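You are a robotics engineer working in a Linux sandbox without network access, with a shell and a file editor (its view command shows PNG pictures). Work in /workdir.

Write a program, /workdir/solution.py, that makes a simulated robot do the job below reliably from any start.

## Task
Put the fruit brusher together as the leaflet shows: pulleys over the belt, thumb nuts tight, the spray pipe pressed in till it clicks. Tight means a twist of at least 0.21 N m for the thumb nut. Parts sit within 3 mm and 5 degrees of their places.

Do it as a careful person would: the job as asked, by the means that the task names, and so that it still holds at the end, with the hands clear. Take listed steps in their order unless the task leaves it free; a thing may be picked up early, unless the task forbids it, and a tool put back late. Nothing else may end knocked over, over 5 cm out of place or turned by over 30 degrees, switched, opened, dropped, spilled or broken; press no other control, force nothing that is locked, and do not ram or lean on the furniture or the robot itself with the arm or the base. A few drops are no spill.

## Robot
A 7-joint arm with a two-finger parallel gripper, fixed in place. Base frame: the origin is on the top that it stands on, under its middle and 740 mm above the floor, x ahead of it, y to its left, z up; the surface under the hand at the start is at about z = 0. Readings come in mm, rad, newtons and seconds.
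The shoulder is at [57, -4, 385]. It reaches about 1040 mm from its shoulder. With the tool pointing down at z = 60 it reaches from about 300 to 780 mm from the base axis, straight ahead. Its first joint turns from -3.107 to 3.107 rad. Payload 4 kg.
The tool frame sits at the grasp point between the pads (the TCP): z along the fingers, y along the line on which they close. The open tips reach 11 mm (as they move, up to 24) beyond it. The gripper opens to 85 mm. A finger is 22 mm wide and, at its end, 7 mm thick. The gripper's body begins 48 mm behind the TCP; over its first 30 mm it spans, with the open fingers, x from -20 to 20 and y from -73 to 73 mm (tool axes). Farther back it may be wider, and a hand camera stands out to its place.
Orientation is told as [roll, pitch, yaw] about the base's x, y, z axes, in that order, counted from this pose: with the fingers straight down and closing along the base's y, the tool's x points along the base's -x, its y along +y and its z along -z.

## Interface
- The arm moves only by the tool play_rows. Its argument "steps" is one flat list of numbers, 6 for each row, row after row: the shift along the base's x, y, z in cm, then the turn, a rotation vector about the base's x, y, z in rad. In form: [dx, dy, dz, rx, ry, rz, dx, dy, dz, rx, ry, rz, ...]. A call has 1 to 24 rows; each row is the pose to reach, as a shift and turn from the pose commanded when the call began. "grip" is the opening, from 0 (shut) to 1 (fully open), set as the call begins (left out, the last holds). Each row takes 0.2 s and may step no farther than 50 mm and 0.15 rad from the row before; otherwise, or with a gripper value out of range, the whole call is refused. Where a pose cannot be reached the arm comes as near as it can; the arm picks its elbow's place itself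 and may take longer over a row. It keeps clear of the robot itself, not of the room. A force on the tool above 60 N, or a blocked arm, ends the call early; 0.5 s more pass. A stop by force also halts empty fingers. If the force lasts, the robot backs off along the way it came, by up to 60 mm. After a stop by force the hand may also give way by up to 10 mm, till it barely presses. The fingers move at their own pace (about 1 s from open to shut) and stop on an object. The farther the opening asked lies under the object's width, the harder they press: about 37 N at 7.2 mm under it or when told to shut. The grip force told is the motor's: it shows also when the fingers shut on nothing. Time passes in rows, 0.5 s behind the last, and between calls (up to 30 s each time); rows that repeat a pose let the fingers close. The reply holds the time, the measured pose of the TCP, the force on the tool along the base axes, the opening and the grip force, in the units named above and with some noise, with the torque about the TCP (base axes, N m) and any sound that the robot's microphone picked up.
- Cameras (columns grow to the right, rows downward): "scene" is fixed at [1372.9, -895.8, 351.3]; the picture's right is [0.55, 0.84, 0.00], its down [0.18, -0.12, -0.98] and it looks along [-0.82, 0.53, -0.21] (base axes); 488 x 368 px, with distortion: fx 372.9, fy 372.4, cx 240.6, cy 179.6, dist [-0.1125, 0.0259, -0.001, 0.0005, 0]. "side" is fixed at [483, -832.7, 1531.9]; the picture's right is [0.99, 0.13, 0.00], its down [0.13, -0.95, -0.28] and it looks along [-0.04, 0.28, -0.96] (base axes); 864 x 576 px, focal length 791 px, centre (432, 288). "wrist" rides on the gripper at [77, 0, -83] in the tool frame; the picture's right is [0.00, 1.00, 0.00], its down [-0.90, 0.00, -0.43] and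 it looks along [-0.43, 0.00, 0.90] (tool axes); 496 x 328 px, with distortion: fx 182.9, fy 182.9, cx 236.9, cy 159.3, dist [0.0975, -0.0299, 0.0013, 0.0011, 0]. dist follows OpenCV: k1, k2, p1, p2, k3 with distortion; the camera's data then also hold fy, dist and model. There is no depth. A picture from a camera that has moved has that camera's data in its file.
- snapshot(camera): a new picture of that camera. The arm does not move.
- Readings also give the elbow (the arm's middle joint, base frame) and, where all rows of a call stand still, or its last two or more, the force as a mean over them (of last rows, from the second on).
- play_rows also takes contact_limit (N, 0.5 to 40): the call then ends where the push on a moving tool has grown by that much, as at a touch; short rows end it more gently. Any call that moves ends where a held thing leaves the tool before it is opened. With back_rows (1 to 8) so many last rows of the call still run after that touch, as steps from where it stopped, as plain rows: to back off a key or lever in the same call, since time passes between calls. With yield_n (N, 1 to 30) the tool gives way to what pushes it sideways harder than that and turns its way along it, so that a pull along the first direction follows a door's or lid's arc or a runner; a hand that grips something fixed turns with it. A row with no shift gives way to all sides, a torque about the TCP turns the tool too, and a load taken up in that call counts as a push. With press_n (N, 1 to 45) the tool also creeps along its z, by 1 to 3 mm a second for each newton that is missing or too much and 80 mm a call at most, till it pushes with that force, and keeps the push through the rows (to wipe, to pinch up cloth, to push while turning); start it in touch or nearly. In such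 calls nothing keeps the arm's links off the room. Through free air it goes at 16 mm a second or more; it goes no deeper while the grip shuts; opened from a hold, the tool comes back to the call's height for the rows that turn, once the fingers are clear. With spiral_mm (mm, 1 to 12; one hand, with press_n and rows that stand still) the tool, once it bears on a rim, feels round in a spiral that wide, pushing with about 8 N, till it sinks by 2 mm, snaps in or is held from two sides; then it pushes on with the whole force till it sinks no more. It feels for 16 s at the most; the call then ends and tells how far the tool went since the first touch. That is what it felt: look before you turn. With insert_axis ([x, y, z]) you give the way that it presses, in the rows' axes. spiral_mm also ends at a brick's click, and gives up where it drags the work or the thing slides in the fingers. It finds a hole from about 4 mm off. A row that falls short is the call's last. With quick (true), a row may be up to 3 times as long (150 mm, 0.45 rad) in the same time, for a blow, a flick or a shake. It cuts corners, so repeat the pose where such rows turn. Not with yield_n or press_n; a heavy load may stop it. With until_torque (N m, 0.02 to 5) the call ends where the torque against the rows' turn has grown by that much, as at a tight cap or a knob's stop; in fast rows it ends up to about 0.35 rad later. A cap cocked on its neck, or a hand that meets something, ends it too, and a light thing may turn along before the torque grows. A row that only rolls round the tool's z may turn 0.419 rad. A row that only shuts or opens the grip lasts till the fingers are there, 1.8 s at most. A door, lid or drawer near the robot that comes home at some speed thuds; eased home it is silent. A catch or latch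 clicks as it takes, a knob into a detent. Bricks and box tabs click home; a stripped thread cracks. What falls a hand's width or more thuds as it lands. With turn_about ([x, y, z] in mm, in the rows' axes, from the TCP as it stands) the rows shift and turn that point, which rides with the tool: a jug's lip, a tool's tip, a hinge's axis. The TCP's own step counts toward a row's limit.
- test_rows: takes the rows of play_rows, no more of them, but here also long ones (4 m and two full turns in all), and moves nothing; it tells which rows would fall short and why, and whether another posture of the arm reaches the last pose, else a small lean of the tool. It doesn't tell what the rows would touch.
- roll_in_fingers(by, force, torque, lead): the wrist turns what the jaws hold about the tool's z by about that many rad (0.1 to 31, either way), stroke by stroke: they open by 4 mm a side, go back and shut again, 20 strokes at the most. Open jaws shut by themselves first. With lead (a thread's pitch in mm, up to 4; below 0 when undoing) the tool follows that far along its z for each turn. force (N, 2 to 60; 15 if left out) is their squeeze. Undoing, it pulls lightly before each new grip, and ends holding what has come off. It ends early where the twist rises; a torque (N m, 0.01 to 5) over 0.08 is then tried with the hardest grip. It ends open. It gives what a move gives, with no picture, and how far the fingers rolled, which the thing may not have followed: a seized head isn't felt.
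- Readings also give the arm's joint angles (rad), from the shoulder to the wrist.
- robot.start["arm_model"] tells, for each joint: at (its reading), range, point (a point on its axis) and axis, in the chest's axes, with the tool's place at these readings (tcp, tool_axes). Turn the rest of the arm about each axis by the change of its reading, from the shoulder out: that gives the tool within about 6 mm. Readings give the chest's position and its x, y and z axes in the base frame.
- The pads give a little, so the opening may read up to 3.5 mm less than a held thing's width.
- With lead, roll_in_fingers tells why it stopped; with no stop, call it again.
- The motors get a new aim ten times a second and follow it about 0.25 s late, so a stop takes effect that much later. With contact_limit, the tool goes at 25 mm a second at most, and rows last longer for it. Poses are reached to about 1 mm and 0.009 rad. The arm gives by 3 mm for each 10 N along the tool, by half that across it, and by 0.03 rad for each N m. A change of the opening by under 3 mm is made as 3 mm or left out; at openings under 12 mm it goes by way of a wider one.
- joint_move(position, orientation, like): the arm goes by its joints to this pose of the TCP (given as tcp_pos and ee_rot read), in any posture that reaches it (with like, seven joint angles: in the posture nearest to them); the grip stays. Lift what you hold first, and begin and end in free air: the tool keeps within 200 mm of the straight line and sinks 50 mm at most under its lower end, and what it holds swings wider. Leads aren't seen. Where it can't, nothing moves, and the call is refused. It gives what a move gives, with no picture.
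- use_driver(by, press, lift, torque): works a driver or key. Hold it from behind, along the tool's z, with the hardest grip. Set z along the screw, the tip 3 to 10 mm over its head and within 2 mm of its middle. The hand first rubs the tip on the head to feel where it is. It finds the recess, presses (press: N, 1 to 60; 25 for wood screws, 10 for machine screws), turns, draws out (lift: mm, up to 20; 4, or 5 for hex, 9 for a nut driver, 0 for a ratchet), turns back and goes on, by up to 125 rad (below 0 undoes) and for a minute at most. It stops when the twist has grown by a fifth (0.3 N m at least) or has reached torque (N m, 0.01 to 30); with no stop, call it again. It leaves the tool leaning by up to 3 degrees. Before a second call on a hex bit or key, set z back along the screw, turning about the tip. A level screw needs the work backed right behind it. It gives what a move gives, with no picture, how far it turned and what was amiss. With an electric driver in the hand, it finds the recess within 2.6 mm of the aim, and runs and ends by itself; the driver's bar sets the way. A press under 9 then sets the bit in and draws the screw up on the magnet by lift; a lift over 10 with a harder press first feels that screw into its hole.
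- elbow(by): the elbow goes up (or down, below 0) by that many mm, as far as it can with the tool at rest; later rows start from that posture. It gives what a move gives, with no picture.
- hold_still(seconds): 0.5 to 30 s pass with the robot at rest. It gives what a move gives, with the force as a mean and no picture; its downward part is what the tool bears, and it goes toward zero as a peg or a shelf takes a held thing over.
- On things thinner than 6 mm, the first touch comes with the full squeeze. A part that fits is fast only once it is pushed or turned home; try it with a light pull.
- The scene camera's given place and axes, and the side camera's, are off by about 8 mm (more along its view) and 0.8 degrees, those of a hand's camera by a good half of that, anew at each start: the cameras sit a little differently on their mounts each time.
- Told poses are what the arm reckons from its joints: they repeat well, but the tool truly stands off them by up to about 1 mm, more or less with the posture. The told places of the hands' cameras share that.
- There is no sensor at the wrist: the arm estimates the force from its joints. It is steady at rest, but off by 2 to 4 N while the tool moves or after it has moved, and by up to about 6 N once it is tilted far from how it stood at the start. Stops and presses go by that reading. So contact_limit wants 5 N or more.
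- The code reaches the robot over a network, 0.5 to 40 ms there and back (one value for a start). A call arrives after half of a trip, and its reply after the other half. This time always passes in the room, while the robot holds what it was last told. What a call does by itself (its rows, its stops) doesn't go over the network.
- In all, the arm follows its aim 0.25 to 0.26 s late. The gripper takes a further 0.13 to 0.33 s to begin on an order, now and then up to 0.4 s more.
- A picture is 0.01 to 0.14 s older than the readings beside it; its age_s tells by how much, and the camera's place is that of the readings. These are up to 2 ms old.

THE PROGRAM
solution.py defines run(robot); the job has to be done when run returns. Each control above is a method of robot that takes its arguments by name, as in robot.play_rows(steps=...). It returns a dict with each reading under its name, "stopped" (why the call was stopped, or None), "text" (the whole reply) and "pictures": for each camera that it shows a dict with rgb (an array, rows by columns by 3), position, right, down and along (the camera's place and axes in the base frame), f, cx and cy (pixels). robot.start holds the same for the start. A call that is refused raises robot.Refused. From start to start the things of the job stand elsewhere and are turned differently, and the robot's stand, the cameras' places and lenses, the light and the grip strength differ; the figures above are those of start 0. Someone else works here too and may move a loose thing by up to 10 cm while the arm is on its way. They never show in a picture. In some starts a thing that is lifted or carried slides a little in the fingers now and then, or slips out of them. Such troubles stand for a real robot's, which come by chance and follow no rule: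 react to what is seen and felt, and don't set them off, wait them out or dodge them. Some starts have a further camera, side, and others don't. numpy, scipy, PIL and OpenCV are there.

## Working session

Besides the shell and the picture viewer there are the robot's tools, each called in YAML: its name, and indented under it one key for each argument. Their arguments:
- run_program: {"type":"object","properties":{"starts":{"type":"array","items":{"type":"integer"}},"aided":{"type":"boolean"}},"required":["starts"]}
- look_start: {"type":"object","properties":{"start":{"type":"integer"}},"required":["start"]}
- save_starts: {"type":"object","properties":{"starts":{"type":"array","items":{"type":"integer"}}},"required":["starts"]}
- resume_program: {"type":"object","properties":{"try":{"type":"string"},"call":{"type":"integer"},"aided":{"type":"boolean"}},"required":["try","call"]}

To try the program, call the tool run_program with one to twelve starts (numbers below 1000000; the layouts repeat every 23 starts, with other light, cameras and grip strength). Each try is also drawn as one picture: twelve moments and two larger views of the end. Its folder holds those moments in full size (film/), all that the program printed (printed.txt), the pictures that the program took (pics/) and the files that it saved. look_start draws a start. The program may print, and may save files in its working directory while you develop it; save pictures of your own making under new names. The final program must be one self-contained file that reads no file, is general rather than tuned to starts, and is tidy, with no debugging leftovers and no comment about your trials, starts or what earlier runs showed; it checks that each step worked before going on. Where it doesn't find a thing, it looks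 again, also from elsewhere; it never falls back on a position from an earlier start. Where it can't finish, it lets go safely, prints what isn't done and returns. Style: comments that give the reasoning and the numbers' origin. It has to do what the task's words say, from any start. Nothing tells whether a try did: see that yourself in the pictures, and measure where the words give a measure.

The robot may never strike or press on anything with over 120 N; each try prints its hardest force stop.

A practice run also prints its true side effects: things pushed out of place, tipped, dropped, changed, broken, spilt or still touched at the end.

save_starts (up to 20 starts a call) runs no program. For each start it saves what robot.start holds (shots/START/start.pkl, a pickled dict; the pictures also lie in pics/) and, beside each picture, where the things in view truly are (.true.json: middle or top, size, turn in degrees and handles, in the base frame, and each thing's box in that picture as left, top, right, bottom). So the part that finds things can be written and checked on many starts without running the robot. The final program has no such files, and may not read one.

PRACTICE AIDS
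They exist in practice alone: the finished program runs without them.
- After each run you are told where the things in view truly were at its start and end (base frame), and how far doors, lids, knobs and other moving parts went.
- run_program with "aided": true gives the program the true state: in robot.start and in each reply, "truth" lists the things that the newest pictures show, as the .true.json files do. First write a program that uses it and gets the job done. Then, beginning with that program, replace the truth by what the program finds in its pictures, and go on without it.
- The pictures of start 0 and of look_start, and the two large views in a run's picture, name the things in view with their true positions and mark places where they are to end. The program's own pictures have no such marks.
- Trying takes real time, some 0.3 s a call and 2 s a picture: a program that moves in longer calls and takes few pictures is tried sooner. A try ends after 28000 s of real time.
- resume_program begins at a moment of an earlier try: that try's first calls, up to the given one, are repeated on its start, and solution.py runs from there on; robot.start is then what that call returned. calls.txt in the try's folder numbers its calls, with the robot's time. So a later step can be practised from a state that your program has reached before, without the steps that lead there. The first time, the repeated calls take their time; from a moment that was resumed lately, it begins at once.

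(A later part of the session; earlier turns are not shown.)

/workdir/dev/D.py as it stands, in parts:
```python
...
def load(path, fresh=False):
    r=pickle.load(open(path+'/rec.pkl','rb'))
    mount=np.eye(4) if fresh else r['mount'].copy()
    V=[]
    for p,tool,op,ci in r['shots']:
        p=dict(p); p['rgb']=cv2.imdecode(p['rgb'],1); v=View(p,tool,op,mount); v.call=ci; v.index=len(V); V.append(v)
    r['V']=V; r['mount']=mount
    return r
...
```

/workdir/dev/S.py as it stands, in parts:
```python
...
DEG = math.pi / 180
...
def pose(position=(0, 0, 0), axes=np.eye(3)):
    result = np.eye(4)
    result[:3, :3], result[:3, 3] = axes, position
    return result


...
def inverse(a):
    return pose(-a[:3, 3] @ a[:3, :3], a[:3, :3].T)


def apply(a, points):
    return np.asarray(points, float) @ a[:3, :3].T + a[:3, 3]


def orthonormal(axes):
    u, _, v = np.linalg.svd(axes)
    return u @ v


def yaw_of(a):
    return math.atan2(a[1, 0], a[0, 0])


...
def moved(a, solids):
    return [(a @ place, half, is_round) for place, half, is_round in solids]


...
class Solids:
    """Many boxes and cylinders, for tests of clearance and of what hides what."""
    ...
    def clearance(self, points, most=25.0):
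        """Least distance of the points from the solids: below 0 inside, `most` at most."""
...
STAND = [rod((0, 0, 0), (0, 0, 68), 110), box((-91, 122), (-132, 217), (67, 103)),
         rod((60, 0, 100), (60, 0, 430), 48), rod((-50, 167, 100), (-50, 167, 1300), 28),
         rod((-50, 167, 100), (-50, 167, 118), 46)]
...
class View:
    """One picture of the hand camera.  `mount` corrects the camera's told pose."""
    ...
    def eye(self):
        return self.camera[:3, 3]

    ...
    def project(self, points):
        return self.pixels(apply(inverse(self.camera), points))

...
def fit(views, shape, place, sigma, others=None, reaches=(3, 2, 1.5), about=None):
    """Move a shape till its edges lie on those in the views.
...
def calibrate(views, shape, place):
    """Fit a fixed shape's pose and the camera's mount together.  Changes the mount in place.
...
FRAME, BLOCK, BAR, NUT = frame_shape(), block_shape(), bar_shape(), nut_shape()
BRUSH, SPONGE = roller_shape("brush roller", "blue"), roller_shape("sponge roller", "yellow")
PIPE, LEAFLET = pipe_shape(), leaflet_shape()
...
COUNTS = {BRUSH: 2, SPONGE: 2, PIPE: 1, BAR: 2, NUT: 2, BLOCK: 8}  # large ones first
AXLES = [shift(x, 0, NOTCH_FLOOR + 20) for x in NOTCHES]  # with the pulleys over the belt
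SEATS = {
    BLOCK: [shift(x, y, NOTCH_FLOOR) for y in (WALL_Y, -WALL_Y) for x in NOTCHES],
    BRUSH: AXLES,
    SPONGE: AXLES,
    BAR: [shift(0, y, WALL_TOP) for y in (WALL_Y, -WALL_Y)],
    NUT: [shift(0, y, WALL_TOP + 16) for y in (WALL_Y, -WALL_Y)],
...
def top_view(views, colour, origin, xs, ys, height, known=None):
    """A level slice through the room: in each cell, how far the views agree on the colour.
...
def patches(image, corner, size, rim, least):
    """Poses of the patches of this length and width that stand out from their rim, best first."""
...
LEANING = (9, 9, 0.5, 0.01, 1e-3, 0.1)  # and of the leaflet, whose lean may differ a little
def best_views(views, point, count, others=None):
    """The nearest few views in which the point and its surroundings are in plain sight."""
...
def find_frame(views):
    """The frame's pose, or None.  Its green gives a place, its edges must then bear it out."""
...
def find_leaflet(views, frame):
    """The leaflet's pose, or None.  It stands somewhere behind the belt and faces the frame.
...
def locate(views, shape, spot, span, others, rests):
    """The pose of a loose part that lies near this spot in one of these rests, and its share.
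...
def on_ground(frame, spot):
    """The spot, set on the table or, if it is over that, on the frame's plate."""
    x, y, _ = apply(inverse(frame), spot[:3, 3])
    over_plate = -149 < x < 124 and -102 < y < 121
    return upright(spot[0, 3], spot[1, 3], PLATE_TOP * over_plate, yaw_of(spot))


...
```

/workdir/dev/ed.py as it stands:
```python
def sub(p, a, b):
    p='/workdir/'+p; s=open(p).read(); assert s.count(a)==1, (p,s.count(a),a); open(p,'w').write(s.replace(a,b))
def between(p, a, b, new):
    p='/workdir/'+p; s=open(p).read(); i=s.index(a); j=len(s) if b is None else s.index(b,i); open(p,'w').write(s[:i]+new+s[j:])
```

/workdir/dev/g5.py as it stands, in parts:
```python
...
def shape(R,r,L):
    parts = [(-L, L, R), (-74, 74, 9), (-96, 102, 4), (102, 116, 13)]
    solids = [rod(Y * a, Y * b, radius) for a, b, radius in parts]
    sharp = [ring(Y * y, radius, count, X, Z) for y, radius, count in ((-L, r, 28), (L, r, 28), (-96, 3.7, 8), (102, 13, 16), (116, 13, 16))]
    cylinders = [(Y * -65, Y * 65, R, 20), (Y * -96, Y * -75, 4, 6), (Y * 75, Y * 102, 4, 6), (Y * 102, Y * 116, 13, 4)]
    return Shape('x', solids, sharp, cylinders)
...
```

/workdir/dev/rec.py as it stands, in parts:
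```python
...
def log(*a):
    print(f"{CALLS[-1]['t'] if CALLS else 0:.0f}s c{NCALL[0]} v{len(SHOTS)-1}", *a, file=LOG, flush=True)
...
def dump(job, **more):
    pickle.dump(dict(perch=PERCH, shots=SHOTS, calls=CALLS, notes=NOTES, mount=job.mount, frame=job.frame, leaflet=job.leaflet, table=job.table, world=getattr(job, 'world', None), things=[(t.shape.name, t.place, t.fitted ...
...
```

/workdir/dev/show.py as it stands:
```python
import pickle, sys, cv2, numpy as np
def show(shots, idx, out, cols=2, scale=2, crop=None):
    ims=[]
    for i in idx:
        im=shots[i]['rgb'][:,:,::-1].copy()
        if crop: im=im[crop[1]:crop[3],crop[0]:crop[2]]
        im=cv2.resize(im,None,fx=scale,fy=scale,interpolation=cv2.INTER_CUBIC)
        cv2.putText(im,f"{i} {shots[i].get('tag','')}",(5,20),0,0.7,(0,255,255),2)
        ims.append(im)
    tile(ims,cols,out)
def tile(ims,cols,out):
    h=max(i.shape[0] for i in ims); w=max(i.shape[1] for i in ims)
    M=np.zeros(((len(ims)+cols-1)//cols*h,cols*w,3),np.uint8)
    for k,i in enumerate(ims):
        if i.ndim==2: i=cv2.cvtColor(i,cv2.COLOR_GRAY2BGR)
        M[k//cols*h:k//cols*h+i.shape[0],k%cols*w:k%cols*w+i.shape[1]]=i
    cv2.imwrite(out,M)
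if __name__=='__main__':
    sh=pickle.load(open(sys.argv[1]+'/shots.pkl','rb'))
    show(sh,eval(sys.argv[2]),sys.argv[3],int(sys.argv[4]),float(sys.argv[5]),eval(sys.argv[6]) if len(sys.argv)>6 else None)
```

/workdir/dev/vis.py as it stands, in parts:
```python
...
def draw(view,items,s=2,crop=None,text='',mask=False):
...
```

```bash
cd /workdir; for s in 311 302 319 308; do echo == $s; grep -A400 "FORCED" runs/019_start$s/log.txt | grep -v "frame\|inspect\|insert\|  held" | awk '/FORCED/{n=0} {n++; if(n<9) print}' | cut -c1-165; done; cat dev/g6.py dev/vis.py dev/D.py
```

```text
== 311
124s c72 v22 FORCED DROP bearing block [ 52.3  55.4 137.   -0.1   0.1  12.3]
124s c73 v22     heard: thud
128s c75 v22 SETBACK forced
136s c81 v24 PLAN bearing block at [127.1 432.1  14.9] up 1 r437 lean 0>0 w19/37  to [29. 85. 45.] q3 0.3
144s c84 v25   reloc bearing block 0.88 [-0.   0.3  0.2 -0.   0.   0.7]
162s c95 v27 PLAN bearing block at [198.8 424.1  15.1] up 1 r446 lean 0>0 w19/37  to [87. 85. 45.] q3 0.1
165s c98 v28   reloc bearing block 0.91 [-0.7  0.2 -0.   0.   0.  -0.5]
182s c109 v30 PLAN bearing block at [416.8 476.6  14.6] up 1 r595 lean 0>0 w19/37  to [-87. -85.  45.] q3 0.1
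391s c229 v55 FORCED DROP roller [ 23.8  -0.5 166.3   0.4  34.2   0.2]
395s c232 v55 SETBACK forced
412s c242 v58   perched sponge roller 0.96 [29.1 -0.1 65.2 -0.2  0.   0. ]
412s c242 v58 PLAN sponge roller at [805.7 290.2  33.1] up 1 r795 lean 20>30 w52/70  to [87.  0. 65.] q3 0.4
425s c245 v59   reloc sponge roller 0.70 [ 1.3 -0.  -0.2  0.  -0.  -0. ]
443s c256 v61 PLAN brush roller at [883.5 286.8  33. ] up 1 r863 lean 33>33 w52/70  to [-87.   0.  65.] q3 0.7
449s c259 v62   reloc brush roller 0.68 [ 1.7  0.1 -0.5  0.  -0.   0. ]
466s c270 v64 PLAN clamp bar at [205.7 487.5   8. ] up 1 r509 lean 0>0 w20/38  to [ 0. 85. 75.] q3 -0.7
486s c279 v65 FORCED DROP clamp bar [ -0.2  84.7 143.   -0.3  -0.1  -0.3]
490s c282 v65 SETBACK forced
506s c292 v68   perched clamp bar 0.93 [-0.5 85.4 74.8  0.9  0.1 -0.2]
506s c292 v68 PLAN clamp bar at [445.7 544.5   7.7] up 1 r667 lean 0>0 w20/38  to [  0. -85.  75.] q3 0.4
510s c295 v69   reloc clamp bar 1.00 [ 0.2 -0.1  0.2 -0.   0.  -0.1]
519s c300 v69 SETBACK the fingers missed a clamp bar
527s c306 v71 PLAN clamp bar at [387.7 551.3   7.8] up 1 r641 lean 0>0 w20/38  to [  0. -85.  75.] q3 -0.5
536s c310 v72   reloc clamp bar 1.00 [ 0.1 -0.  -0.2  0.   0.  -0. ]
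567s c329 v75 FORCED DROP thumb nut [-23.  -97.  143.7  -0.4  -0.4  45.2]
571s c332 v75 SETBACK forced
582s c340 v78   reloc thumb nut 0.63 [1.7 0.1 0.  0.  0.  4.8]
582s c340 v78 PLAN thumb nut at [447.1 451.9  14.9] up 1 r598 lean 13>13 w29.7/48  to ('table', array([409.7, 514.6,   0. ])) q3 0.0
587s c343 v79   reloc thumb nut 0.39 [ 0.3  0.9  0.1  0.  -0.   7.8]
587s c343 v79 SETBACK a thumb nut is not where it was
599s c351 v82   reloc thumb nut 0.55 [-0.2 -0.2  0.1 -0.  -0.  13.4]
599s c351 v82 PLAN thumb nut at [447.1 452.9  14.9] up 1 r599 lean 13>13 w29.7/49  to ('table', array([409.7, 514.6,   0. ])) q3 0.1
== 302
205s c119 v33 FORCED DROP bearing block [ 82.3 -58.3 113.1   0.   -0.    3.4]
205s c120 v33     heard: thud
209s c122 v33 SETBACK forced
217s c128 v35 PLAN bearing block at [743.3 172.6  15.1] up 1 r703 lean 13>13 w19/37  to [ 29. -85.  45.] q3 -0.1
225s c131 v36   reloc bearing block 0.92 [-0.   0.1  0.  -0.   0.   0.3]
244s c142 v38 PLAN bearing block at [734.9 232.4  15.2] up 1 r711 lean 13>13 w19/37  to [-29. -85.  45.] q3 -0.1
248s c145 v39   reloc bearing block 0.80 [-0.3  0.3 -0.1  0.  -0.  -0.2]
266s c156 v41 PLAN bearing block at [593.6  31.7  21.4] up 1 r526 lean 26>26 w28/46  to ('table', array([682.6, 124.2,   0. ])) q3 -0.3
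356s c192 v48 FORCED DROP roller [-29.8  -7.5 164.5  -1.1   0.    2.9]
361s c195 v48 SETBACK forced
376s c205 v51   perched sponge roller 0.84 [-28.7   1.4  65.9  -0.1   0.   -0. ]
376s c205 v51 PLAN sponge roller at [ 192.8 -255.2   33.3] up 1 r288 lean 0>0 w52/70  to [87.  0. 65.] q3 0.7
411s c208 v52   reloc sponge roller 0.82 [-0.2 -0.6 -0.4  0.  -0.   0.4]
429s c219 v54 PLAN sponge roller at [470.3  -1.1  65.7] up 1 r410 lean 0>0 w52/70  to ('table', array([640.2, 166.7,  26. ])) q3 -0.0
442s c222 v55   reloc sponge roller 0.88 [-0.3 -0.2 -1.1  0.7  0.  -0. ]
458s c233 v57   reloc sponge roller 0.83 [ 5.8 -0.4 -0.   0.   0.1  0.1]
588s c298 v70 FORCED DROP clamp bar [  85.4 -118.5  143.1    0.6   -0.4  179. ]
588s c299 v70     heard: thud
592s c301 v70 SETBACK forced
604s c309 v73   reloc clamp bar 0.56 [ 0.   0.1 -0.1 -0.  -0.   0.3]
604s c309 v73 PLAN clamp bar at [723.2  72.    7.9] up 1 r663 lean 13>13 w20/38  to [  0. -85.  75.] q3 -0.2
607s c312 v74   reloc clamp bar 0.39 [-0.8 -0.3  0.1  0.   0.  -0.2]
607s c312 v74 SETBACK a clamp bar is not where it was
615s c318 v76 PLAN clamp bar at [640.   -8.7   7.9] up 1 r624 lean 0>0 w20/38  to [  0. -85.  75.] q3 -0.6
862s c357 v83 FORCED DROP thumb nut [-44.7 -30.8 143.    0.    0.2 118.9]
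862s c358 v83     heard: thud
866s c360 v83 SETBACK forced
880s c370 v86   perched thumb nut 0 None
909s c395 v98   reloc thumb nut 0.52 [-0.6  0.5 -0.1 -0.  -0.  -5.6]
909s c395 v98 PLAN thumb nut at [141.  -32.2  15. ] up 1 r98 lean 39>39 w29.7/48  to ('table', array([ 406.7, -193.8,    0. ])) q3 0.3
913s c398 v99   reloc thumb nut 0.51 [  8.9   6.1  14.9  14.4 -89.2  14.4]
913s c398 v99 SETBACK a thumb nut is not where it was
== 319
170s c108 v33 FORCED DROP bearing block [145.4 -29.4  94.3  -0.4  -0.1 166.7]
174s c111 v33 SETBACK forced
182s c117 v35 PLAN bearing block at [614.6 172.2  14.9] up 1 r581 lean 0>0 w19/27  to [ 87. -85.  45.] q3 -0.4
188s c120 v36   reloc bearing block 0.73 [ 0.   0.8  0.2 -0.   0.   0.2]
204s c131 v38 PLAN bearing block at [709.3 222.7  15.1] up 1 r686 lean 0>0 w19/37  to [ 29. -85.  45.] q3 -0.3
208s c134 v39   reloc bearing block 0.81 [-0.6 -0.   0.1  0.  -0.  -0.3]
227s c145 v41 PLAN bearing block at [718.6 288.1  15.1] up 1 r716 lean 13>13 w19/37  to [-29. -85.  45.] q3 -0.3
230s c148 v42   reloc bearing block 0.75 [-0.1 -0.7  0.   0.   0.   0.6]
405s c232 v58 FORCED DROP roller [-129.   -63.6  165.2    8.7   26.3    4.9]
409s c235 v58 SETBACK forced
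417s c241 v60 PLAN brush roller at [390.2 -95.2  25.9] up 1 r342 lean 10>35 w52/60  to [-29.   0.  65.] q3 -0.4
426s c244 v61   reloc brush roller 0.66 [ 0.  -0.4  0.4  0.   0.   0.1]
443s c255 v63 PLAN sponge roller at [260.6 -54.5  33.2] up 1 r212 lean 15>33 w52/70  to [29.  0. 65.] q3 0.4
449s c258 v64   reloc sponge roller 0.67 [-1.5  0.5 -0.6  0.  -0.   0. ]
466s c269 v66 PLAN sponge roller at [ 199.4 -198.1   33.3] up 1 r243 lean 10>35 w52/70  to [87.  0. 65.] q3 0.3
472s c272 v67   reloc sponge roller 0.75 [-1.6  0.7 -0.4  0.   0.   0.3]
533s c306 v73 FORCED DROP clamp bar [  0.1  85.8 117.6   0.2  -0.    0.4]
537s c309 v73 SETBACK forced
552s c319 v76   perched clamp bar 0.93 [ 0.1 85.2 75.  -0.5  0.   0. ]
552s c319 v76 PLAN clamp bar at [821.1 136.2   7.7] up 1 r768 lean 13>13 w20/38  to [  0. -85.  75.] q3 0.4
557s c322 v77   reloc clamp bar 0.97 [-0.4  0.2  0.5 -0.   0.   0.1]
575s c333 v79 PLAN thumb nut at [ 373.5 -252.1   15.1] up 1 r402 lean 0>0 w29.7/48  to [  0. -85.  91.] q3 -0.3
580s c336 v80   reloc thumb nut 0.94 [ 0.1  0.4 -0.2 -0.  -0.   0.6]
593s c341 v80 FORCED DROP thumb nut [-14.9 -94.7 137.6  -0.1   0.2 131.9]
593s c342 v80     heard: thud
597s c344 v80 SETBACK forced
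608s c352 v83   reloc thumb nut 0.75 [ -0.2   0.   31.7  -0.  178.6   0. ]
608s c352 v83 PLAN thumb nut at [ 479.1 -208.6   15.6] up 1 r468 lean 0>0 w29.7/48  to [  0. -85.  91.] q3 0.2
612s c355 v84   reloc thumb nut 0.94 [ 0.  -0.  -0.6  0.   0.  -0.1]
624s c366 v85   screw [551.3  28.4 126.7] the twist at the wrist rose to the torque asked for ['fingers rolled: 9.442']
818s c369 v86 PLAN thumb nut at [ 563.7 -108.2   14.7] up 0 r515 lean 0>0 w23/48  to ('table', array([601.6, -45. ,  15.2])) q3 0.1
1123s c453 v102 FORCED DROP spray pipe [-13.4 -27.3 237.2   2.2   1.6 177.5]
1123s c454 v102     heard: thud
1126s c456 v102 SETBACK forced
1143s c466 v105   perched spray pipe 0.29 [ -58.5 -202.6   95.6   31.8   75.9   51.3]
1204s c512 v126 SETBACK no spray pipe can be found and reached
1255s c558 v147 SETBACK no spray pipe can be found and reached
1306s c604 v168 SETBACK no spray pipe can be found and reached
1356s c650 v189 SETBACK no spray pipe can be found and reached
== 308
272s c153 v42 FORCED DROP bearing block [ -22.2 -149.1   58.3    0.3    0.1   -0. ]
276s c156 v42 SETBACK forced
285s c162 v44 PLAN bearing block at [412.1 434.9  14.9] up 1 r563 lean 13>13 w19/32  to [ 29. -85.  45.] q3 -0.5
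293s c165 v45   reloc bearing block 0.94 [-0.1  0.5  0.2  0.  -0.   0. ]
309s c176 v47 PLAN bearing block at [220.6 206.8  15.3] up 1 r263 lean 13>13 w28/46  to ('table', array([181. , 315.3,   0. ])) q3 -0.2
314s c179 v48   reloc bearing block 0.78 [ 0.1  0.2 -0.3 -0.  -0.   0.1]
331s c190 v50   reloc bearing block 0.76 [ 1.1 -0.8 -0.1 -0.  -0.  -0.1]
331s c190 v50 PLAN bearing block at [182.  314.4  14.9] up 1 r337 lean 0>0 w19/37  to [ 87. -85.  45.] q3 -0.4
411s c227 v57 FORCED DROP roller [-116.7  -10.2  138.9   -3.6  -30.7    4.8]
415s c230 v57 SETBACK forced
432s c240 v60   perched brush roller 0.48 [-59.6  -0.2  68.7  -8.6 173.7  18.3]
488s c286 v82 PLAN sponge roller at [780.1 295.5  33. ] up 1 r774 lean 20>40 w52/70  to [87.  0. 65.] q3 -0.6
494s c289 v83   reloc sponge roller 0.78 [-0.  -0.3  0.2  0.  -0.   0.1]
514s c300 v85 PLAN brush roller at [855.2 314.9  33. ] up 1 r847 lean 30>30 w52/70  to [-29.   0.  65.] q3 -0.0
520s c303 v86   reloc brush roller 0.65 [ 0.7 -0.5 -0.1  0.  -0.  -0. ]
551s c312 v87   spiral 0 [-0.4 -0.2 23.4] [-0.6, -2.5, 6.5] ['the tool went since the first touch: [0.8, -0.7, -0.3]']
from D import *
import sys
SH={s.name:s for s in list(COUNTS)+[FRAME]}
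r=load('/workdir/runs/'+sys.argv[1]); ims=[]
for a in sys.argv[2:]:
    i=int(a.rstrip('hs')); kinds={'h':('held',),'s':('slid',)}.get(a[-1],('relocate','inspect'))
    its=[(SH[n],p) for k,j,n,p,sh in r['notes'] if j==i and k in kinds]
    ims.append(draw(r['V'][i],its,1,text=a))
tile(ims,3 if len(ims)>4 else 2,'../v/a.png')
import cv2, numpy as np, pickle
from show import tile
np.set_printoptions(precision=2,suppress=True,linewidth=200)
def draw(view,items,s=2,crop=None,text='',mask=False):
    im=np.clip(view.rgb,0,255).astype(np.uint8)[:,:,::-1].copy()
    if mask: im[~view.free]=im[~view.free]//2+np.array([60,0,0],np.uint8)
    uvs=[view.edges(*it)[1] for it in items]; o=np.zeros(2)
    if crop:
        m=view.project(items[0][1][:3,3]).round().astype(int); x0=np.clip(m[0]-crop,0,496-2*crop); y0=np.clip(m[1]-crop,0,328-2*crop); im=im[y0:y0+2*crop,x0:x0+2*crop]; o=np.array([x0,y0])
    im=cv2.resize(im,None,fx=s,fy=s,interpolation=cv2.INTER_CUBIC)
    for k,uv in enumerate(uvs):
        for u,v in (uv-o+.5)*s-.5:
            p=(int(round(u)),int(round(v))); c=((255,0,255),(255,255,0))[k>0]
            if s>=2: cv2.circle(im,p,1,c,-1)
            elif 0<=p[0]<im.shape[1] and 0<=p[1]<im.shape[0]: im[p[1],p[0]]=c
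    cv2.putText(im,text,(3,14),0,0.5,(0,255,255),1)
    return im
from S import *
from vis import *
import glob, time, json
def load(path, fresh=False):
    r=pickle.load(open(path+'/rec.pkl','rb'))
    mount=np.eye(4) if fresh else r['mount'].copy()
    V=[]
    for p,tool,op,ci in r['shots']:
        p=dict(p); p['rgb']=cv2.imdecode(p['rgb'],1); v=View(p,tool,op,mount); v.call=ci; v.index=len(V); V.append(v)
    r['V']=V; r['mount']=mount
    return r
SURV=sorted(glob.glob('/workdir/runs/01[34]_*'))
def lay_of(path): return int(path.split('start')[-1])%23
```

```bash
cd /workdir/dev; cat > g8.py <<'EOF'
# g8.py run:view[:crop] ... ; shows the noted fits (any kind) over the views
from D import *
import sys
SH={s.name:s for s in list(COUNTS)+[FRAME]}; R={}; ims=[]
for a in sys.argv[1:]:
    f=a.split(':'); run=glob.glob('/workdir/runs/'+f[0].replace('_','_start'))[0]; i=int(f[1]); r=R.get(run) or R.setdefault(run,load(run))
    its=[(SH[n],p) for k,j,n,p,sh in r['notes'] if (j==i or (k=='perched' and 0<=i-j<3)) and k in ('relocate','inspect','perched','held') and p is not None]
    c=int(f[2]) if len(f)>2 else None
    ims.append(draw(r['V'][i],its,max(1,160//c) if c else 1,crop=c,text=a))
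tile(ims,3 if len(ims)>4 else 2,'../v/a.png')
EOF
python g8.py 019_311:79:40 019_311:78:40 019_319:103 019_319:104 019_308:58 019_308:59;  cp ../v/a.png ../v/b.png; sed -n '/551s c312/,$p' ../runs/019_start308/log.txt | cut -c1-170 | head -40;  sed -n '/818s c369/,/FORCED/p' ../runs/019_start319/log.txt | grep -v "frame\|held" | cut -c1-170
```

```text
551s c312 v87   spiral 0 [-0.4 -0.2 23.4] [-0.6, -2.5, 6.5] ['the tool went since the first touch: [0.8, -0.7, -0.3]']
552s c314 v88   held 0.56 [-0.2  0.6  1.1  0.4  0.  -0.5] slid 0.64 [ 0.1  0.8  2.1  1.3  0.  -0.9] SLID
552s c314 v88   frame 0.82 [-0.8  0.6 -0.5  0.2  0.   0. ]
553s c316 v89   held 0.61 [-0.  -0.4  0.3 -0.2  0.   0.2] slid 0.65 [ 0.3 -0.6  0.8 -0.5 -0.   0.4] SLID
553s c316 v89   frame 0.82 [-0.7  0.5 -0.3  0.1 -0.   0.1]
555s c318 v89   insert 1 [ 3.2 -0.  26.1] [-0.3, 0.2, 0.9] 
572s c319 v89   spiral 1 [ 4.3  2.7 25. ] [-2.9, 0.5, 7.5] ['the tool went since the first touch: [0.8, 2.6, -0.5]']
573s c321 v90   held 0.69 [-0.2  0.2  0.  -0.  -0.  -0. ] slid 0.69 [-0.2  0.2 -0.  -0.   0.  -0. ] 
573s c321 v90   frame 0.79 [-0.9  0.5 -0.5  0.  -0.1 -0. ]
573s c321 v90 SETBACK a brush roller has slid too far in the fingers
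576s c323 v91   held 0.69 [ 0.3 -0.5 -0.5 -0.1 -0.  -0. ] slid 0.66 [ 0.1 -0.4 -0.9 -0.  -0.  -0.1] 
582s c328 v92   reloc brush roller 0.73 [ 1.3 -2.1 -2.5 -0.4 -2.3 -0.2]
582s c328 v92 PLAN brush roller at [151.2 378.8  25.6] up 1 r390 lean 0>35 w52/70  to [-29.   0.  65.] q3 -0.6
586s c331 v93   reloc brush roller 0.71 [ 0.2  0.1  0.2 -0.  -0.  -0. ]
598s c337 v94   held 0.69 [-0.8  1.3  1.   0.3 -0.  -0.7] slid 0.65 [-1.3  1.6  0.6  0.7  0.  -1.5] 
598s c337 v94   frame 0.88 [-0.7  0.6 -0.6  0.1 -0.   0. ]
599s c339 v95   held 0.68 [-0.6  1.2  1.   0.3 -0.  -0.6] slid 0.69 [-0.4  1.2  1.1  0.4  0.  -0.9] 
599s c339 v95   frame 0.81 [-0.6  0.4 -0.4  0.1 -0.   0. ]
601s c341 v95    STOP stopped in row 1: the force on the tool passed its limit at 64 N (the readings are from after the stop); the c [433.2 287.6 107. ] [-3.9, -0.9, 0.9]
601s c341 v95   insert 0 [ 6.2  1.5 31.3] [-3.9, -0.9, 0.9] 
618s c342 v95   spiral 0 [ 2.3  3.6 30.1] [-3.7, 1.6, 5.5] ['the tool went since the first touch: [-3.9, 2.0, -1.0]']
619s c344 v96   held 0.66 [-0.7  0.8  0.7  0.2  0.  -0.8] slid 0.56 [-3.5  1.1 -1.9 -0.1  0.  -0.8] 
619s c344 v96   frame 0.81 [-0.4  0.2 -0.3  0.  -0.   0. ]
620s c346 v97   held 0.65 [-0.7  0.9  1.   0.2 -0.  -0.7] slid 0.62 [-1.5  1.2  0.3  0.5  0.  -1.3] 
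620s c346 v97   frame 0.84 [-0.6  0.4 -0.5  0.1 -0.1  0. ]
622s c348 v97    STOP stopped in row 1: the force on the tool passed its limit at 63 N (the readings are from after the stop); the c [433.6 288.4 106.3] [-3.2, 1.3, 2.7]
622s c348 v97   insert 1 [ 6.5  2.6 30.6] [-3.2, 1.3, 2.7] 
639s c349 v97   spiral 1 [ 1.6  3.4 30.6] [-1.6, -2.7, 3.8] ['the tool went since the first touch: [-4.8, 1.2, -0.2]']
640s c351 v98   held 0.70 [-0.8  0.9  0.8  0.2  0.  -0.7] slid 0.65 [-1.7  1.3  0.2  0.6  0.  -1.3] 
640s c351 v98   frame 0.88 [-0.7  0.6 -0.3  0.1 -0.1  0. ]
641s c353 v99   held 0.66 [-0.7  1.3  0.5  0.3 -0.  -0.8] slid 0.63 [-0.9  1.6  0.3  0.7  0.  -1.5] 
641s c353 v99   frame 0.88 [-0.5  0.6 -0.5  0.1  0.  -0. ]
643s c355 v99    STOP stopped in row 1: the force on the tool passed its limit at 63 N (the readings are from after the stop); the c [433.7 287.  106.6] [-2.2, 1.4, 3.9]
643s c355 v99   insert 2 [ 6.3  1.  30.9] [-2.2, 1.4, 3.9] 
660s c356 v99   spiral 2 [ 5.6  2.7 30.3] [-1.1, -4.3, 4.1] ['the tool went since the first touch: [-0.7, 1.8, -0.7]']
661s c357 v99 SETBACK a brush roller does not go in
664s c359 v100   held 0.70 [-0.6  0.6  0.3  0.2  0.  -0.7] slid 0.70 [-0.6  0.6  0.3  0.2  0.  -0.8] 
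671s c364 v101   reloc brush roller 0.73 [-0.5  0.2 -5.4 -0.4  0.9  0. ]
671s c364 v101 PLAN brush roller at [147.6 379.5  25.6] up 0 r390 lean 0>40 w52/70  to [-29.   0.  65.] q3 -0.8
675s c367 v102   reloc brush roller 0.71 [ 0.1  0.5 -0.3 -0.1 -0.   0. ]
818s c369 v86   inspect 0.92 [-0.2  0.3 -0.2  1.   0.1  0.1]
818s c369 v86 PLAN thumb nut at [ 563.7 -108.2   14.7] up 0 r515 lean 0>0 w23/48  to ('table', array([601.6, -45. ,  15.2])) q3 0.1
823s c372 v87   reloc thumb nut 0.81 [-0.9  0.1  0.3 -0.   3.3 -0. ]
838s c383 v89   reloc thumb nut 0.79 [ 1.3 -0.3  3.7  0.   0.8 -0. ]
838s c383 v89 PLAN thumb nut at [597.6 -63.3  14.9] up -0 r541 lean 0>0 w23/48  to ('table', array([560.2, -87.8,  15.2])) q3 0.1
843s c386 v90   reloc thumb nut 0.79 [-0.2  0.  -0.3 -0.  -0.2  0. ]
858s c397 v92   reloc thumb nut 0.88 [ 0.7 -0.4  3.1  0.   0.8 -0. ]
858s c397 v92 PLAN thumb nut at [ 554.6 -105.    14.8] up -0 r506 lean 0>0 w23/48  to ('table', array([ 519. , -130.8,   15.2])) q3 0.1
862s c400 v93   reloc thumb nut 0.83 [-0.3  0.   0.1 -0.  -0.4  0. ]
877s c411 v95   reloc thumb nut 0.86 [ 0.9 -0.3  2.8  0.   0.1 -0. ]
877s c411 v95 PLAN thumb nut at [ 512.  -147.2   14.9] up -0 r475 lean 0>0 w23/48  to ('table', array([ 478.1, -174. ,   15.2])) q3 0.1
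881s c414 v96   reloc thumb nut 0.83 [ 0.  -0.   0.2 -0.   0.3 -0. ]
897s c425 v98   reloc thumb nut 0.86 [ 0.3 -0.4  3.4  0.   0.5 -0. ]
897s c425 v98 PLAN thumb nut at [ 468.6 -189.8   14.8] up -0 r450 lean 26>64 w29.7/48  to [ 0. 85. 91.] q3 0.1
901s c428 v99   reloc thumb nut 0.87 [ 0.5  0.  -0.  -0.  -0.2 -0. ]
916s c436 v100   insert 0 [ 0.3 -0.5  1.1] [-2.9, 0.5, 10.0] 
920s c441 v100   screw [430.6 149.7 119.9] the twist at the wrist rose to the torque asked for ['fingers rolled: 8.221']
1103s c444 v101   inspect 0.89 [ 0.7  0.4 -0.2  0.4 -0.4 -0.3]
1103s c444 v101 PLAN spray pipe at [698.1 440.4  99.9] up 1 r771 lean 25>25 w12/29  to [-134.     0.   153.5] q3 0.4
1107s c447 v102   reloc spray pipe 0.84 [ 0.1  0.  -0.  -0.  -0.   0.3]
1123s c453 v102 FORCED DROP spray pipe [-13.4 -27.3 237.2   2.2   1.6 177.5]Traceback (most recent call last):
  File "/workdir/dev/g8.py", line 6, in <module>
    f=a.split(':'); run=glob.glob('/workdir/runs/'+f[0].replace('_','_start'))[0]; i=int(f[1]); r=R.get(run) or R.setdefault(run,load(run))
                                                                                                                                 ~~~~^^^^^
  File "/workdir/dev/D.py", line 5, in load
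    r=pickle.load(open(path+'/rec.pkl','rb'))
                  ~~~~^^^^^^^^^^^^^^^^^^^^^^
FileNotFoundError: [Errno 2] No such file or directory: '/workdir/runs/019_start311/rec.pkl'
```

View /workdir/v/b.png

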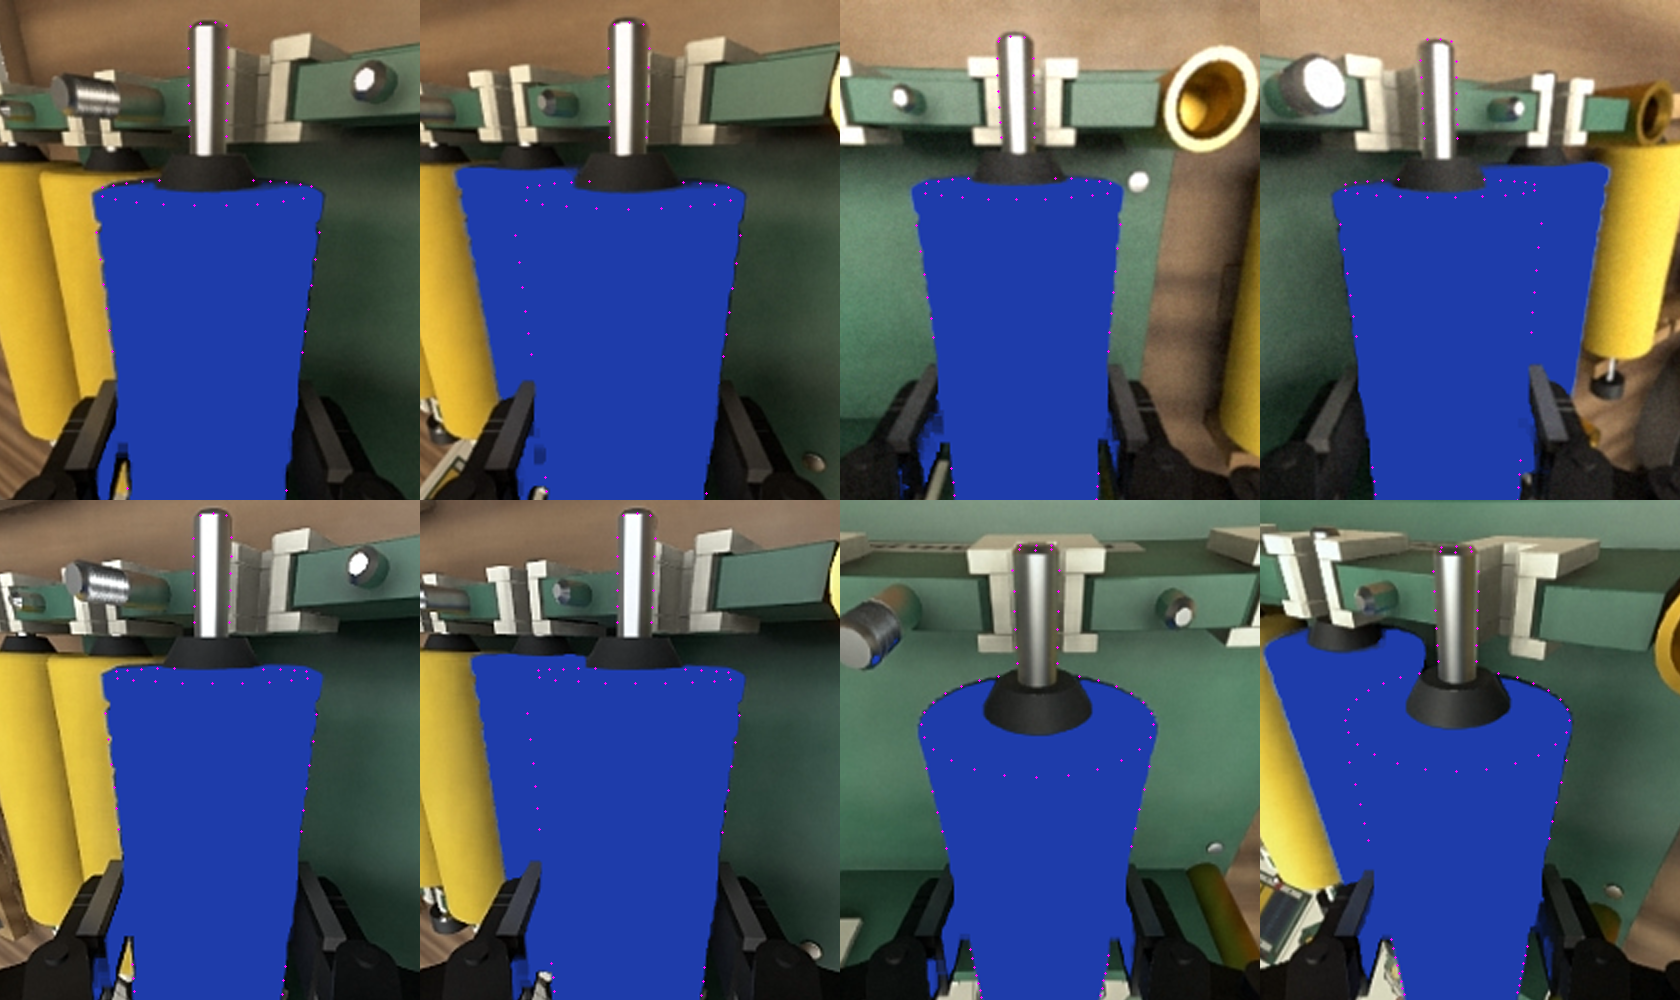

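```bash
cd /workdir; ls -la runs/019_start*/ | grep -v "^d\|total\|film\|calls\|solution" | head -50; ls runs/019_start311/pics | head -5; ls runs/019_start311/pics | wc -l; du -sh runs; df -h . | tail -1; cat runs/019_start311/printed.txt
```

```text
runs/019_start302/:
-rw-r--r--  1 agent agent   14062 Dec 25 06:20 log.txt
-rw-r--r--  1 agent agent      93 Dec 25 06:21 printed.txt

runs/019_start303/:
-rw-r--r--  1 agent agent   14359 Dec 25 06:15 log.txt
-rw-r--r--  1 agent agent     228 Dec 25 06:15 printed.txt

runs/019_start306/:
-rw-r--r--  1 agent agent   14444 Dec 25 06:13 log.txt
-rw-r--r--  1 agent agent     228 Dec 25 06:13 printed.txt

runs/019_start308/:
-rw-r--r--  1 agent agent   12604 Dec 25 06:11 log.txt
-rw-r--r--  1 agent agent     141 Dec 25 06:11 printed.txt

runs/019_start311/:
-rw-r--r--  1 agent agent   14649 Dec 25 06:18 log.txt
-rw-r--r--  1 agent agent      93 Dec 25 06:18 printed.txt

runs/019_start317/:
-rw-r--r--  1 agent agent   14987 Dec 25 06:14 log.txt
-rw-r--r--  1 agent agent     228 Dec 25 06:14 printed.txt

runs/019_start319/:
-rw-r--r--  1 agent agent   13180 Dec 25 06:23 log.txt
-rw-r--r--  1 agent agent      80 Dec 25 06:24 printed.txt

runs/019_start321/:
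-rw-r--r--  1 agent agent   13384 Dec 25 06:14 log.txt
-rw-r--r--  1 agent agent     228 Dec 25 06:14 printed.txt
000_scene.json
000_scene.png
000_side.json
000_side.png
000_wrist.json
402
1.6G	runs
/dev/vda        252G  3.2G   78G   4% /
Stopped: a thumb nut is not where it was
Not fitted: spray pipe (1 of 1), thumb nut (1 of 2)
```

```bash
cd /workdir; ls -laS runs/018*/rec.pkl | awk '{print $5,$9}' | head -4; ls runs/019_start311/pics | sed -n '7,16p;398,402p'; cat runs/019_start311/pics/*wrist.json | head -c 700; echo; ls runs/018_start230/pics | wc -l; ls runs/018_start230/pics | tail -4; tail -2 runs/019_start311/log.txt | cut -c1-100; grep -c snapshot runs/019_start311/calls.txt
```

```text
10485226 runs/018_start252/rec.pkl
9697355 runs/018_start251/rec.pkl
8509450 runs/018_start232/rec.pkl
8143503 runs/018_start235/rec.pkl
005_wrist.json
005_wrist.png
007_wrist.json
007_wrist.png
010_wrist.json
010_wrist.png
012_wrist.json
012_wrist.png
015_wrist.json
015_wrist.png
691_wrist.png
694_wrist.json
694_wrist.png
697_wrist.json
697_wrist.png
{"position": [404.6, 251.0, 454.4], "right": [0.001, 1.0, -0.0003], "down": [0.9025, -0.0009, 0.4305], "along": [0.4305, -0.0007, -0.9025], "f": 182.9, "cx": 236.9, "cy": 159.3, "fy": 182.9, "dist": [0.0975, -0.0299, 0.0013, 0.0011, 0], "model": "radial", "age_s": 0.026}{"position": [539.5, -0.4, 469.0], "right": [0.0005, -1.0, 0.0], "down": [-0.9723, -0.0005, 0.234], "along": [-0.234, -0.0002, -0.9723], "f": 182.9, "cx": 236.9, "cy": 159.3, "fy": 182.9, "dist": [0.0975, -0.0299, 0.0013, 0.0011, 0], "model": "radial", "age_s": 0.048}{"position": [444.9, 203.5, 449.1], "right": [0.4668, -0.8843, -0.0015], "down": [-0.8595, -0.4541, 0.2347], "along": [-0.2082, -0.1083, -0.9721], "f": 182.9, "c
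174
396_wrist.json
396_wrist.png
404_wrist.json
404_wrist.png
1162s c633 v194 SETBACK a thumb nut is not where it was
1174s c641 v197   reloc thumb nut 0.59 [-0.1 -0.7  0.1 -0.   0.  20.7]
198
```

```bash
cd /workdir/dev; python - <<'EOF'
from ed import *
between('dev/rec.py', "    p = dict(picture); p['rgb']", "    self.index", "    p = {k: v for k, v in picture.items() if k != 'rgb'}\n")
between('dev/D.py', 'def load', 'SURV', '''def pics(path): return [f for f in sorted(glob.glob(path+'/pics/*_wrist.png'),key=lambda f:int(f.split('/')[-1].split('_')[0]))[1:]]
def load(path, fresh=False):
    r=pickle.load(open(path+'/rec.pkl','rb'))
    mount=np.eye(4) if fresh else r['mount'].copy()
    V=[]; F=pics(path)
    for p,tool,op,ci in r['shots']:
        p=dict(p); p['rgb']=cv2.imdecode(p['rgb'],1) if 'rgb' in p else cv2.imread(F[len(V)])[:,:,::-1]; v=View(p,tool,op,mount); v.call=ci; v.index=len(V); V.append(v)
    r['V']=V; r['mount']=mount
    return r
''')
EOF
cat > remake.py <<'EOF'
# rebuild a rec.pkl (views, frame, mount, leaflet) from the pics folder
from D import *
import sys
ref=load('/workdir/runs/018_start230')['V'][3]; C=inverse(ref.tool)@ref.told
for path in sys.argv[1:]:
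    shots=[]; V=[]; mount=np.eye(4)
    for f in pics(path):
        p=json.load(open(f[:-3]+'json')); cam=pose(p['position'],orthonormal(np.column_stack([p['right'],p['down'],p['along']]))); shots.append((p,cam@inverse(C),85,0))
        if len(V)<17: V.append(View(dict(p,rgb=cv2.imread(f)[:,:,::-1]),shots[-1][1],85,mount))
    fr=find_frame(V[:1]); fr=fr if fr is not None else find_frame(V[:3]); lf=find_leaflet(V[:2],fr)
    fr=calibrate(best_views(V[:7],apply(fr,(0,0,40)),7),FRAME,fr); lf,_=fit(V,LEAFLET,lf,LEANING,Solids(STAND+moved(fr,FRAME.solids)),(4,3,2))
    print(path[-12:],fr[:3,3],mount[:3,3],[l for l in open(path+'/log.txt') if 'survey' in l][0][14:70])
    pickle.dump(dict(shots=shots,notes=[],mount=mount,frame=fr,leaflet=lf,world=None),open(path+'/rec.pkl','wb'))
EOF
python remake.py ../runs/019_start{311,302,319,308}; cat > g9.py <<'EOF'
# g9.py run:view:x,y,z:crop ... ; plain crops round a point
from D import *
import sys
R={}; ims=[]
for a in sys.argv[1:]:
    f=a.split(':'); run='/workdir/runs/'+f[0].replace('_','_start'); r=R.get(run) or R.setdefault(run,load(run)); v=r['V'][int(f[1])]
    im=v.rgb.astype(np.uint8)[:,:,::-1]
    if len(f)>2:
        c=int(f[3]); m=v.project(np.array(eval(f[2]),float)).round().astype(int); x0=np.clip(m[0]-c,0,496-2*c); y0=np.clip(m[1]-c,0,328-2*c); im=cv2.resize(im[y0:y0+2*c,x0:x0+2*c],(328,328),interpolation=cv2.INTER_CUBIC)
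    im=np.ascontiguousarray(cv2.copyMakeBorder(im,0,0,0,496-im.shape[1],0)); cv2.putText(im,a[4:12],(3,14),0,0.5,(0,255,255),1); ims.append(im)
tile(ims,3 if len(ims)>4 else 2,'../v/a.png')
EOF
python g9.py 019_311:79:448,456,13:36 019_319:87:563,-108,14:36 019_319:103 019_319:104 019_308:58 019_308:59
```

```text
019_start311 [439.76 334.62  -0.15] [-0.56  2.69 -0.88] rvey [439.8 334.6  -0.1] [-0.6  2.7 -0.9] (1237.49975585
019_start302 [491.64  18.26  -0.12] [ 2.04 -3.76 -7.23] rvey [491.6  18.3  -0.1] [ 2.  -3.8 -7.2] (1407.49877929
019_start319 [491.08  89.05  -0.09] [ 2.17 -1.65  1.47] rvey [491.1  89.   -0.1] [ 2.2 -1.7  1.5] (1410.0, 714.9
019_start308 [391.07 285.43  -0.08] [-0.31 -3.21 -4.11] rvey [391.1 285.4  -0.1] [-0.3 -3.2 -4.1] (716.320922851
```

View /workdir/v/a.png

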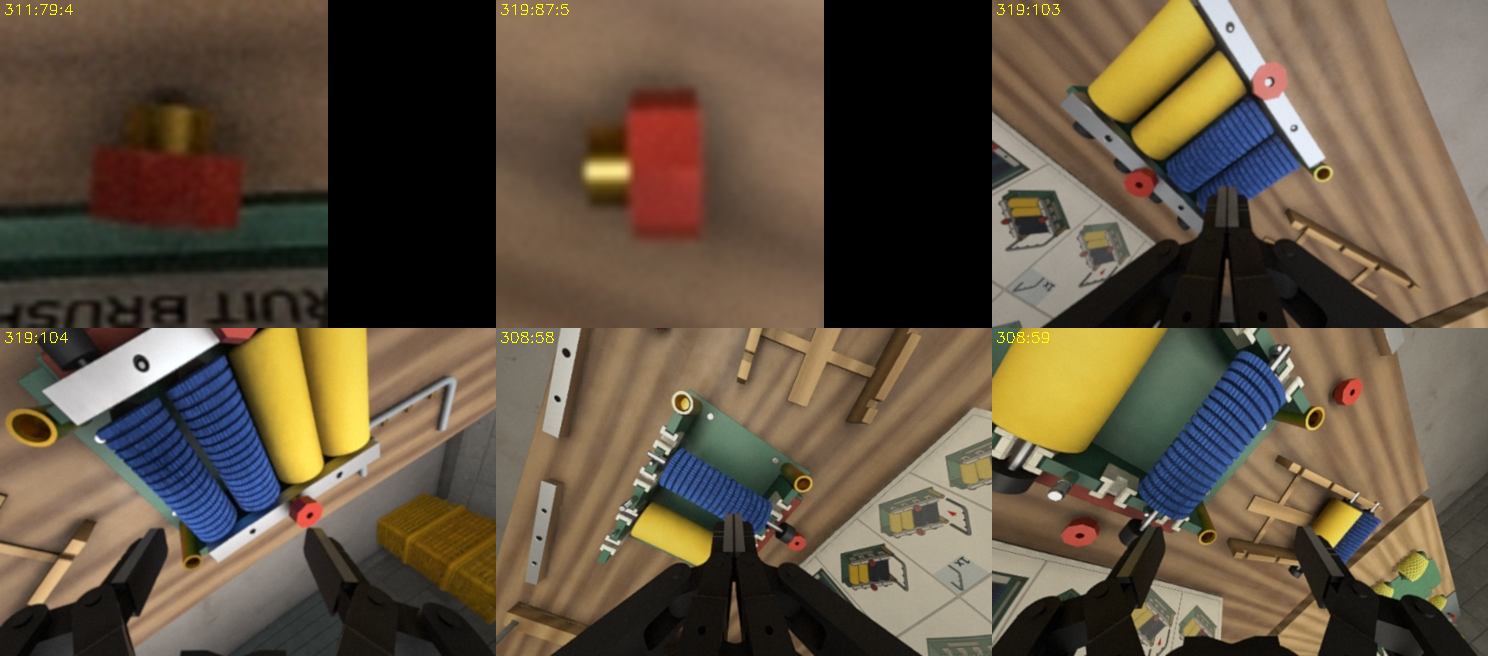

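```bash
cd /workdir; grep -B2 -A4 "DROP\|slipped out" runs/01[5-8]*/log.txt | grep "DROP\|PLAN\|slipped" | cut -c6-190; cd dev; cat > f1.py <<'EOF'
from D import *
r=load('/workdir/runs/019_start319'); V=r['V'][103:126]; fr=r['frame']
known=STAND+moved(fr,FRAME.solids)+moved(r['leaflet'],LEAFLET.room)
for sh in (BLOCK,BAR,NUT): known+=[s for p in SEATS[sh] for s in moved(fr@p,sh.room)]
known+=[s for p in AXLES for s in moved(fr@p,BRUSH.room)]; K=Solids(known)
table=cv2.convexHull(np.array([apply(fr,(x,y,0)) for x in (-627,610) for y in (-262,455)],np.float32)[:,:2].copy())
im,c=top_view(V[:14],'pale',fr,(-100,500),(-330,330),9.6,K); im2=cv2.morphologyEx(im,cv2.MORPH_TOPHAT,np.ones((16,16)))
for p in itertools.islice(patches(im2,c,PIPE.patch,8,0.15),8):
    s=on_ground(fr,p); near=best_views(V[:14],s[:3,3]+9.6*Z,3,K); pl,sh=locate(near,PIPE,s,10,K,PIPE.rests[1:]); print((inverse(fr)@s)[:2,3],yaw_of(inverse(fr)@s)/DEG,[v.index for v in near],sh,K.clearance(apply(s,[(0,0,12)])))
    if 'first' not in dir(): first=(near,pl)
g=lambda a:cv2.resize(cv2.cvtColor((a[::-1]*255).astype(np.uint8),cv2.COLOR_GRAY2BGR),(496,328))
tile([g(im),g(im2)]+[draw(v,[(PIPE,first[1])],1) for v in first[0]],3,'../v/a.png')
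EOF
python f1.py
```

```text
017_start17/log.txt:287s c186 v52    DROP [615.3 212.5 173.6] 0.0 {} stopped in row 6: the held thing left the tool; the commanded pose is now the measured one
017_start17/log.txt-301s c194 v55 PLAN bearing block at [613.7 289.2  14.9] up 1 r625 lean 0>0 w19/37  to [-87. -85.  45.] q3 -0.5
018_start252/log.txt:252s c149 v40    DROP [301.1  18.  136.6] 0.0 {} stopped in row 11: the held thing left the tool; the commanded pose is now the measured one
018_start252/log.txt-263s c155 v42 PLAN bearing block at [343.4  22.3  21.3] up 1 r286 lean 13>13 w28/46  to ('table', array([463.4, 229.1,   0. ])) q3 -0.3
018_start252/log.txt-355s c197 v51 PLAN sponge roller at [ 244.7 -139.5   32.6] up 1 r232 lean 20>35 w52/70  to [29.  0. 65.] q3 0.3
018_start252/log.txt:368s c204 v52    DROP [ 248.8 -136.2   81.3] 32.8 {'contact_limit': 20} stopped in row 9: the held thing left the tool; the commanded pose is now the measured one
018_start252/log.txt-382s c212 v55 PLAN sponge roller at [ 234.6 -146.2   32.9] up 1 r230 lean 20>30 w52/70  to [29.  0. 65.] q3 0.3
018_start252/log.txt-479s c271 v68 PLAN clamp bar at [555.  -84.4   8. ] up 1 r502 lean 0>0 w20/38  to [ 0. 85. 75.] q3 0.4
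018_start252/log.txt:490s c278 v69    DROP [556.1 -85.1  78.3] 0.0 {'contact_limit': 20} stopped in row 11: the held thing left the tool; the commanded pose is now the measured one
018_start252/log.txt-502s c284 v71 PLAN clamp bar at [556.9 -85.7   7.8] up 1 r504 lean 0>0 w20/38  to [ 0. 85. 75.] q3 -0.1
[ 255.   -120.01] 177.63159378989948 [112, 113, 105] 0.4932899022801303 25.0Traceback (most recent call last):
  File "/workdir/dev/f1.py", line 9, in <module>
    s=on_ground(fr,p); near=best_views(V[:14],s[:3,3]+9.6*Z,3,K); pl,sh=locate(near,PIPE,s,10,K,PIPE.rests[1:]); print((inverse(fr)@s)[:2,3],yaw_of(inverse(fr)@s)/DEG,[v.index for v in near],sh,K.clearance(apply(s,[(0,0,12)])))
                                                                        ~~~~~~^^^^^^^^^^^^^^^^^^^^^^^^^^^^^^^^^
  File "/workdir/dev/S.py", line 1174, in locate
    place = search(views, shape, places, span, others)
  File "/workdir/dev/S.py", line 612, in search
    pixel = min(np.linalg.norm(v.eye - places[0][:3, 3]) / v.focal[0] for v in views)
ValueError: min() iterable argument is empty
```

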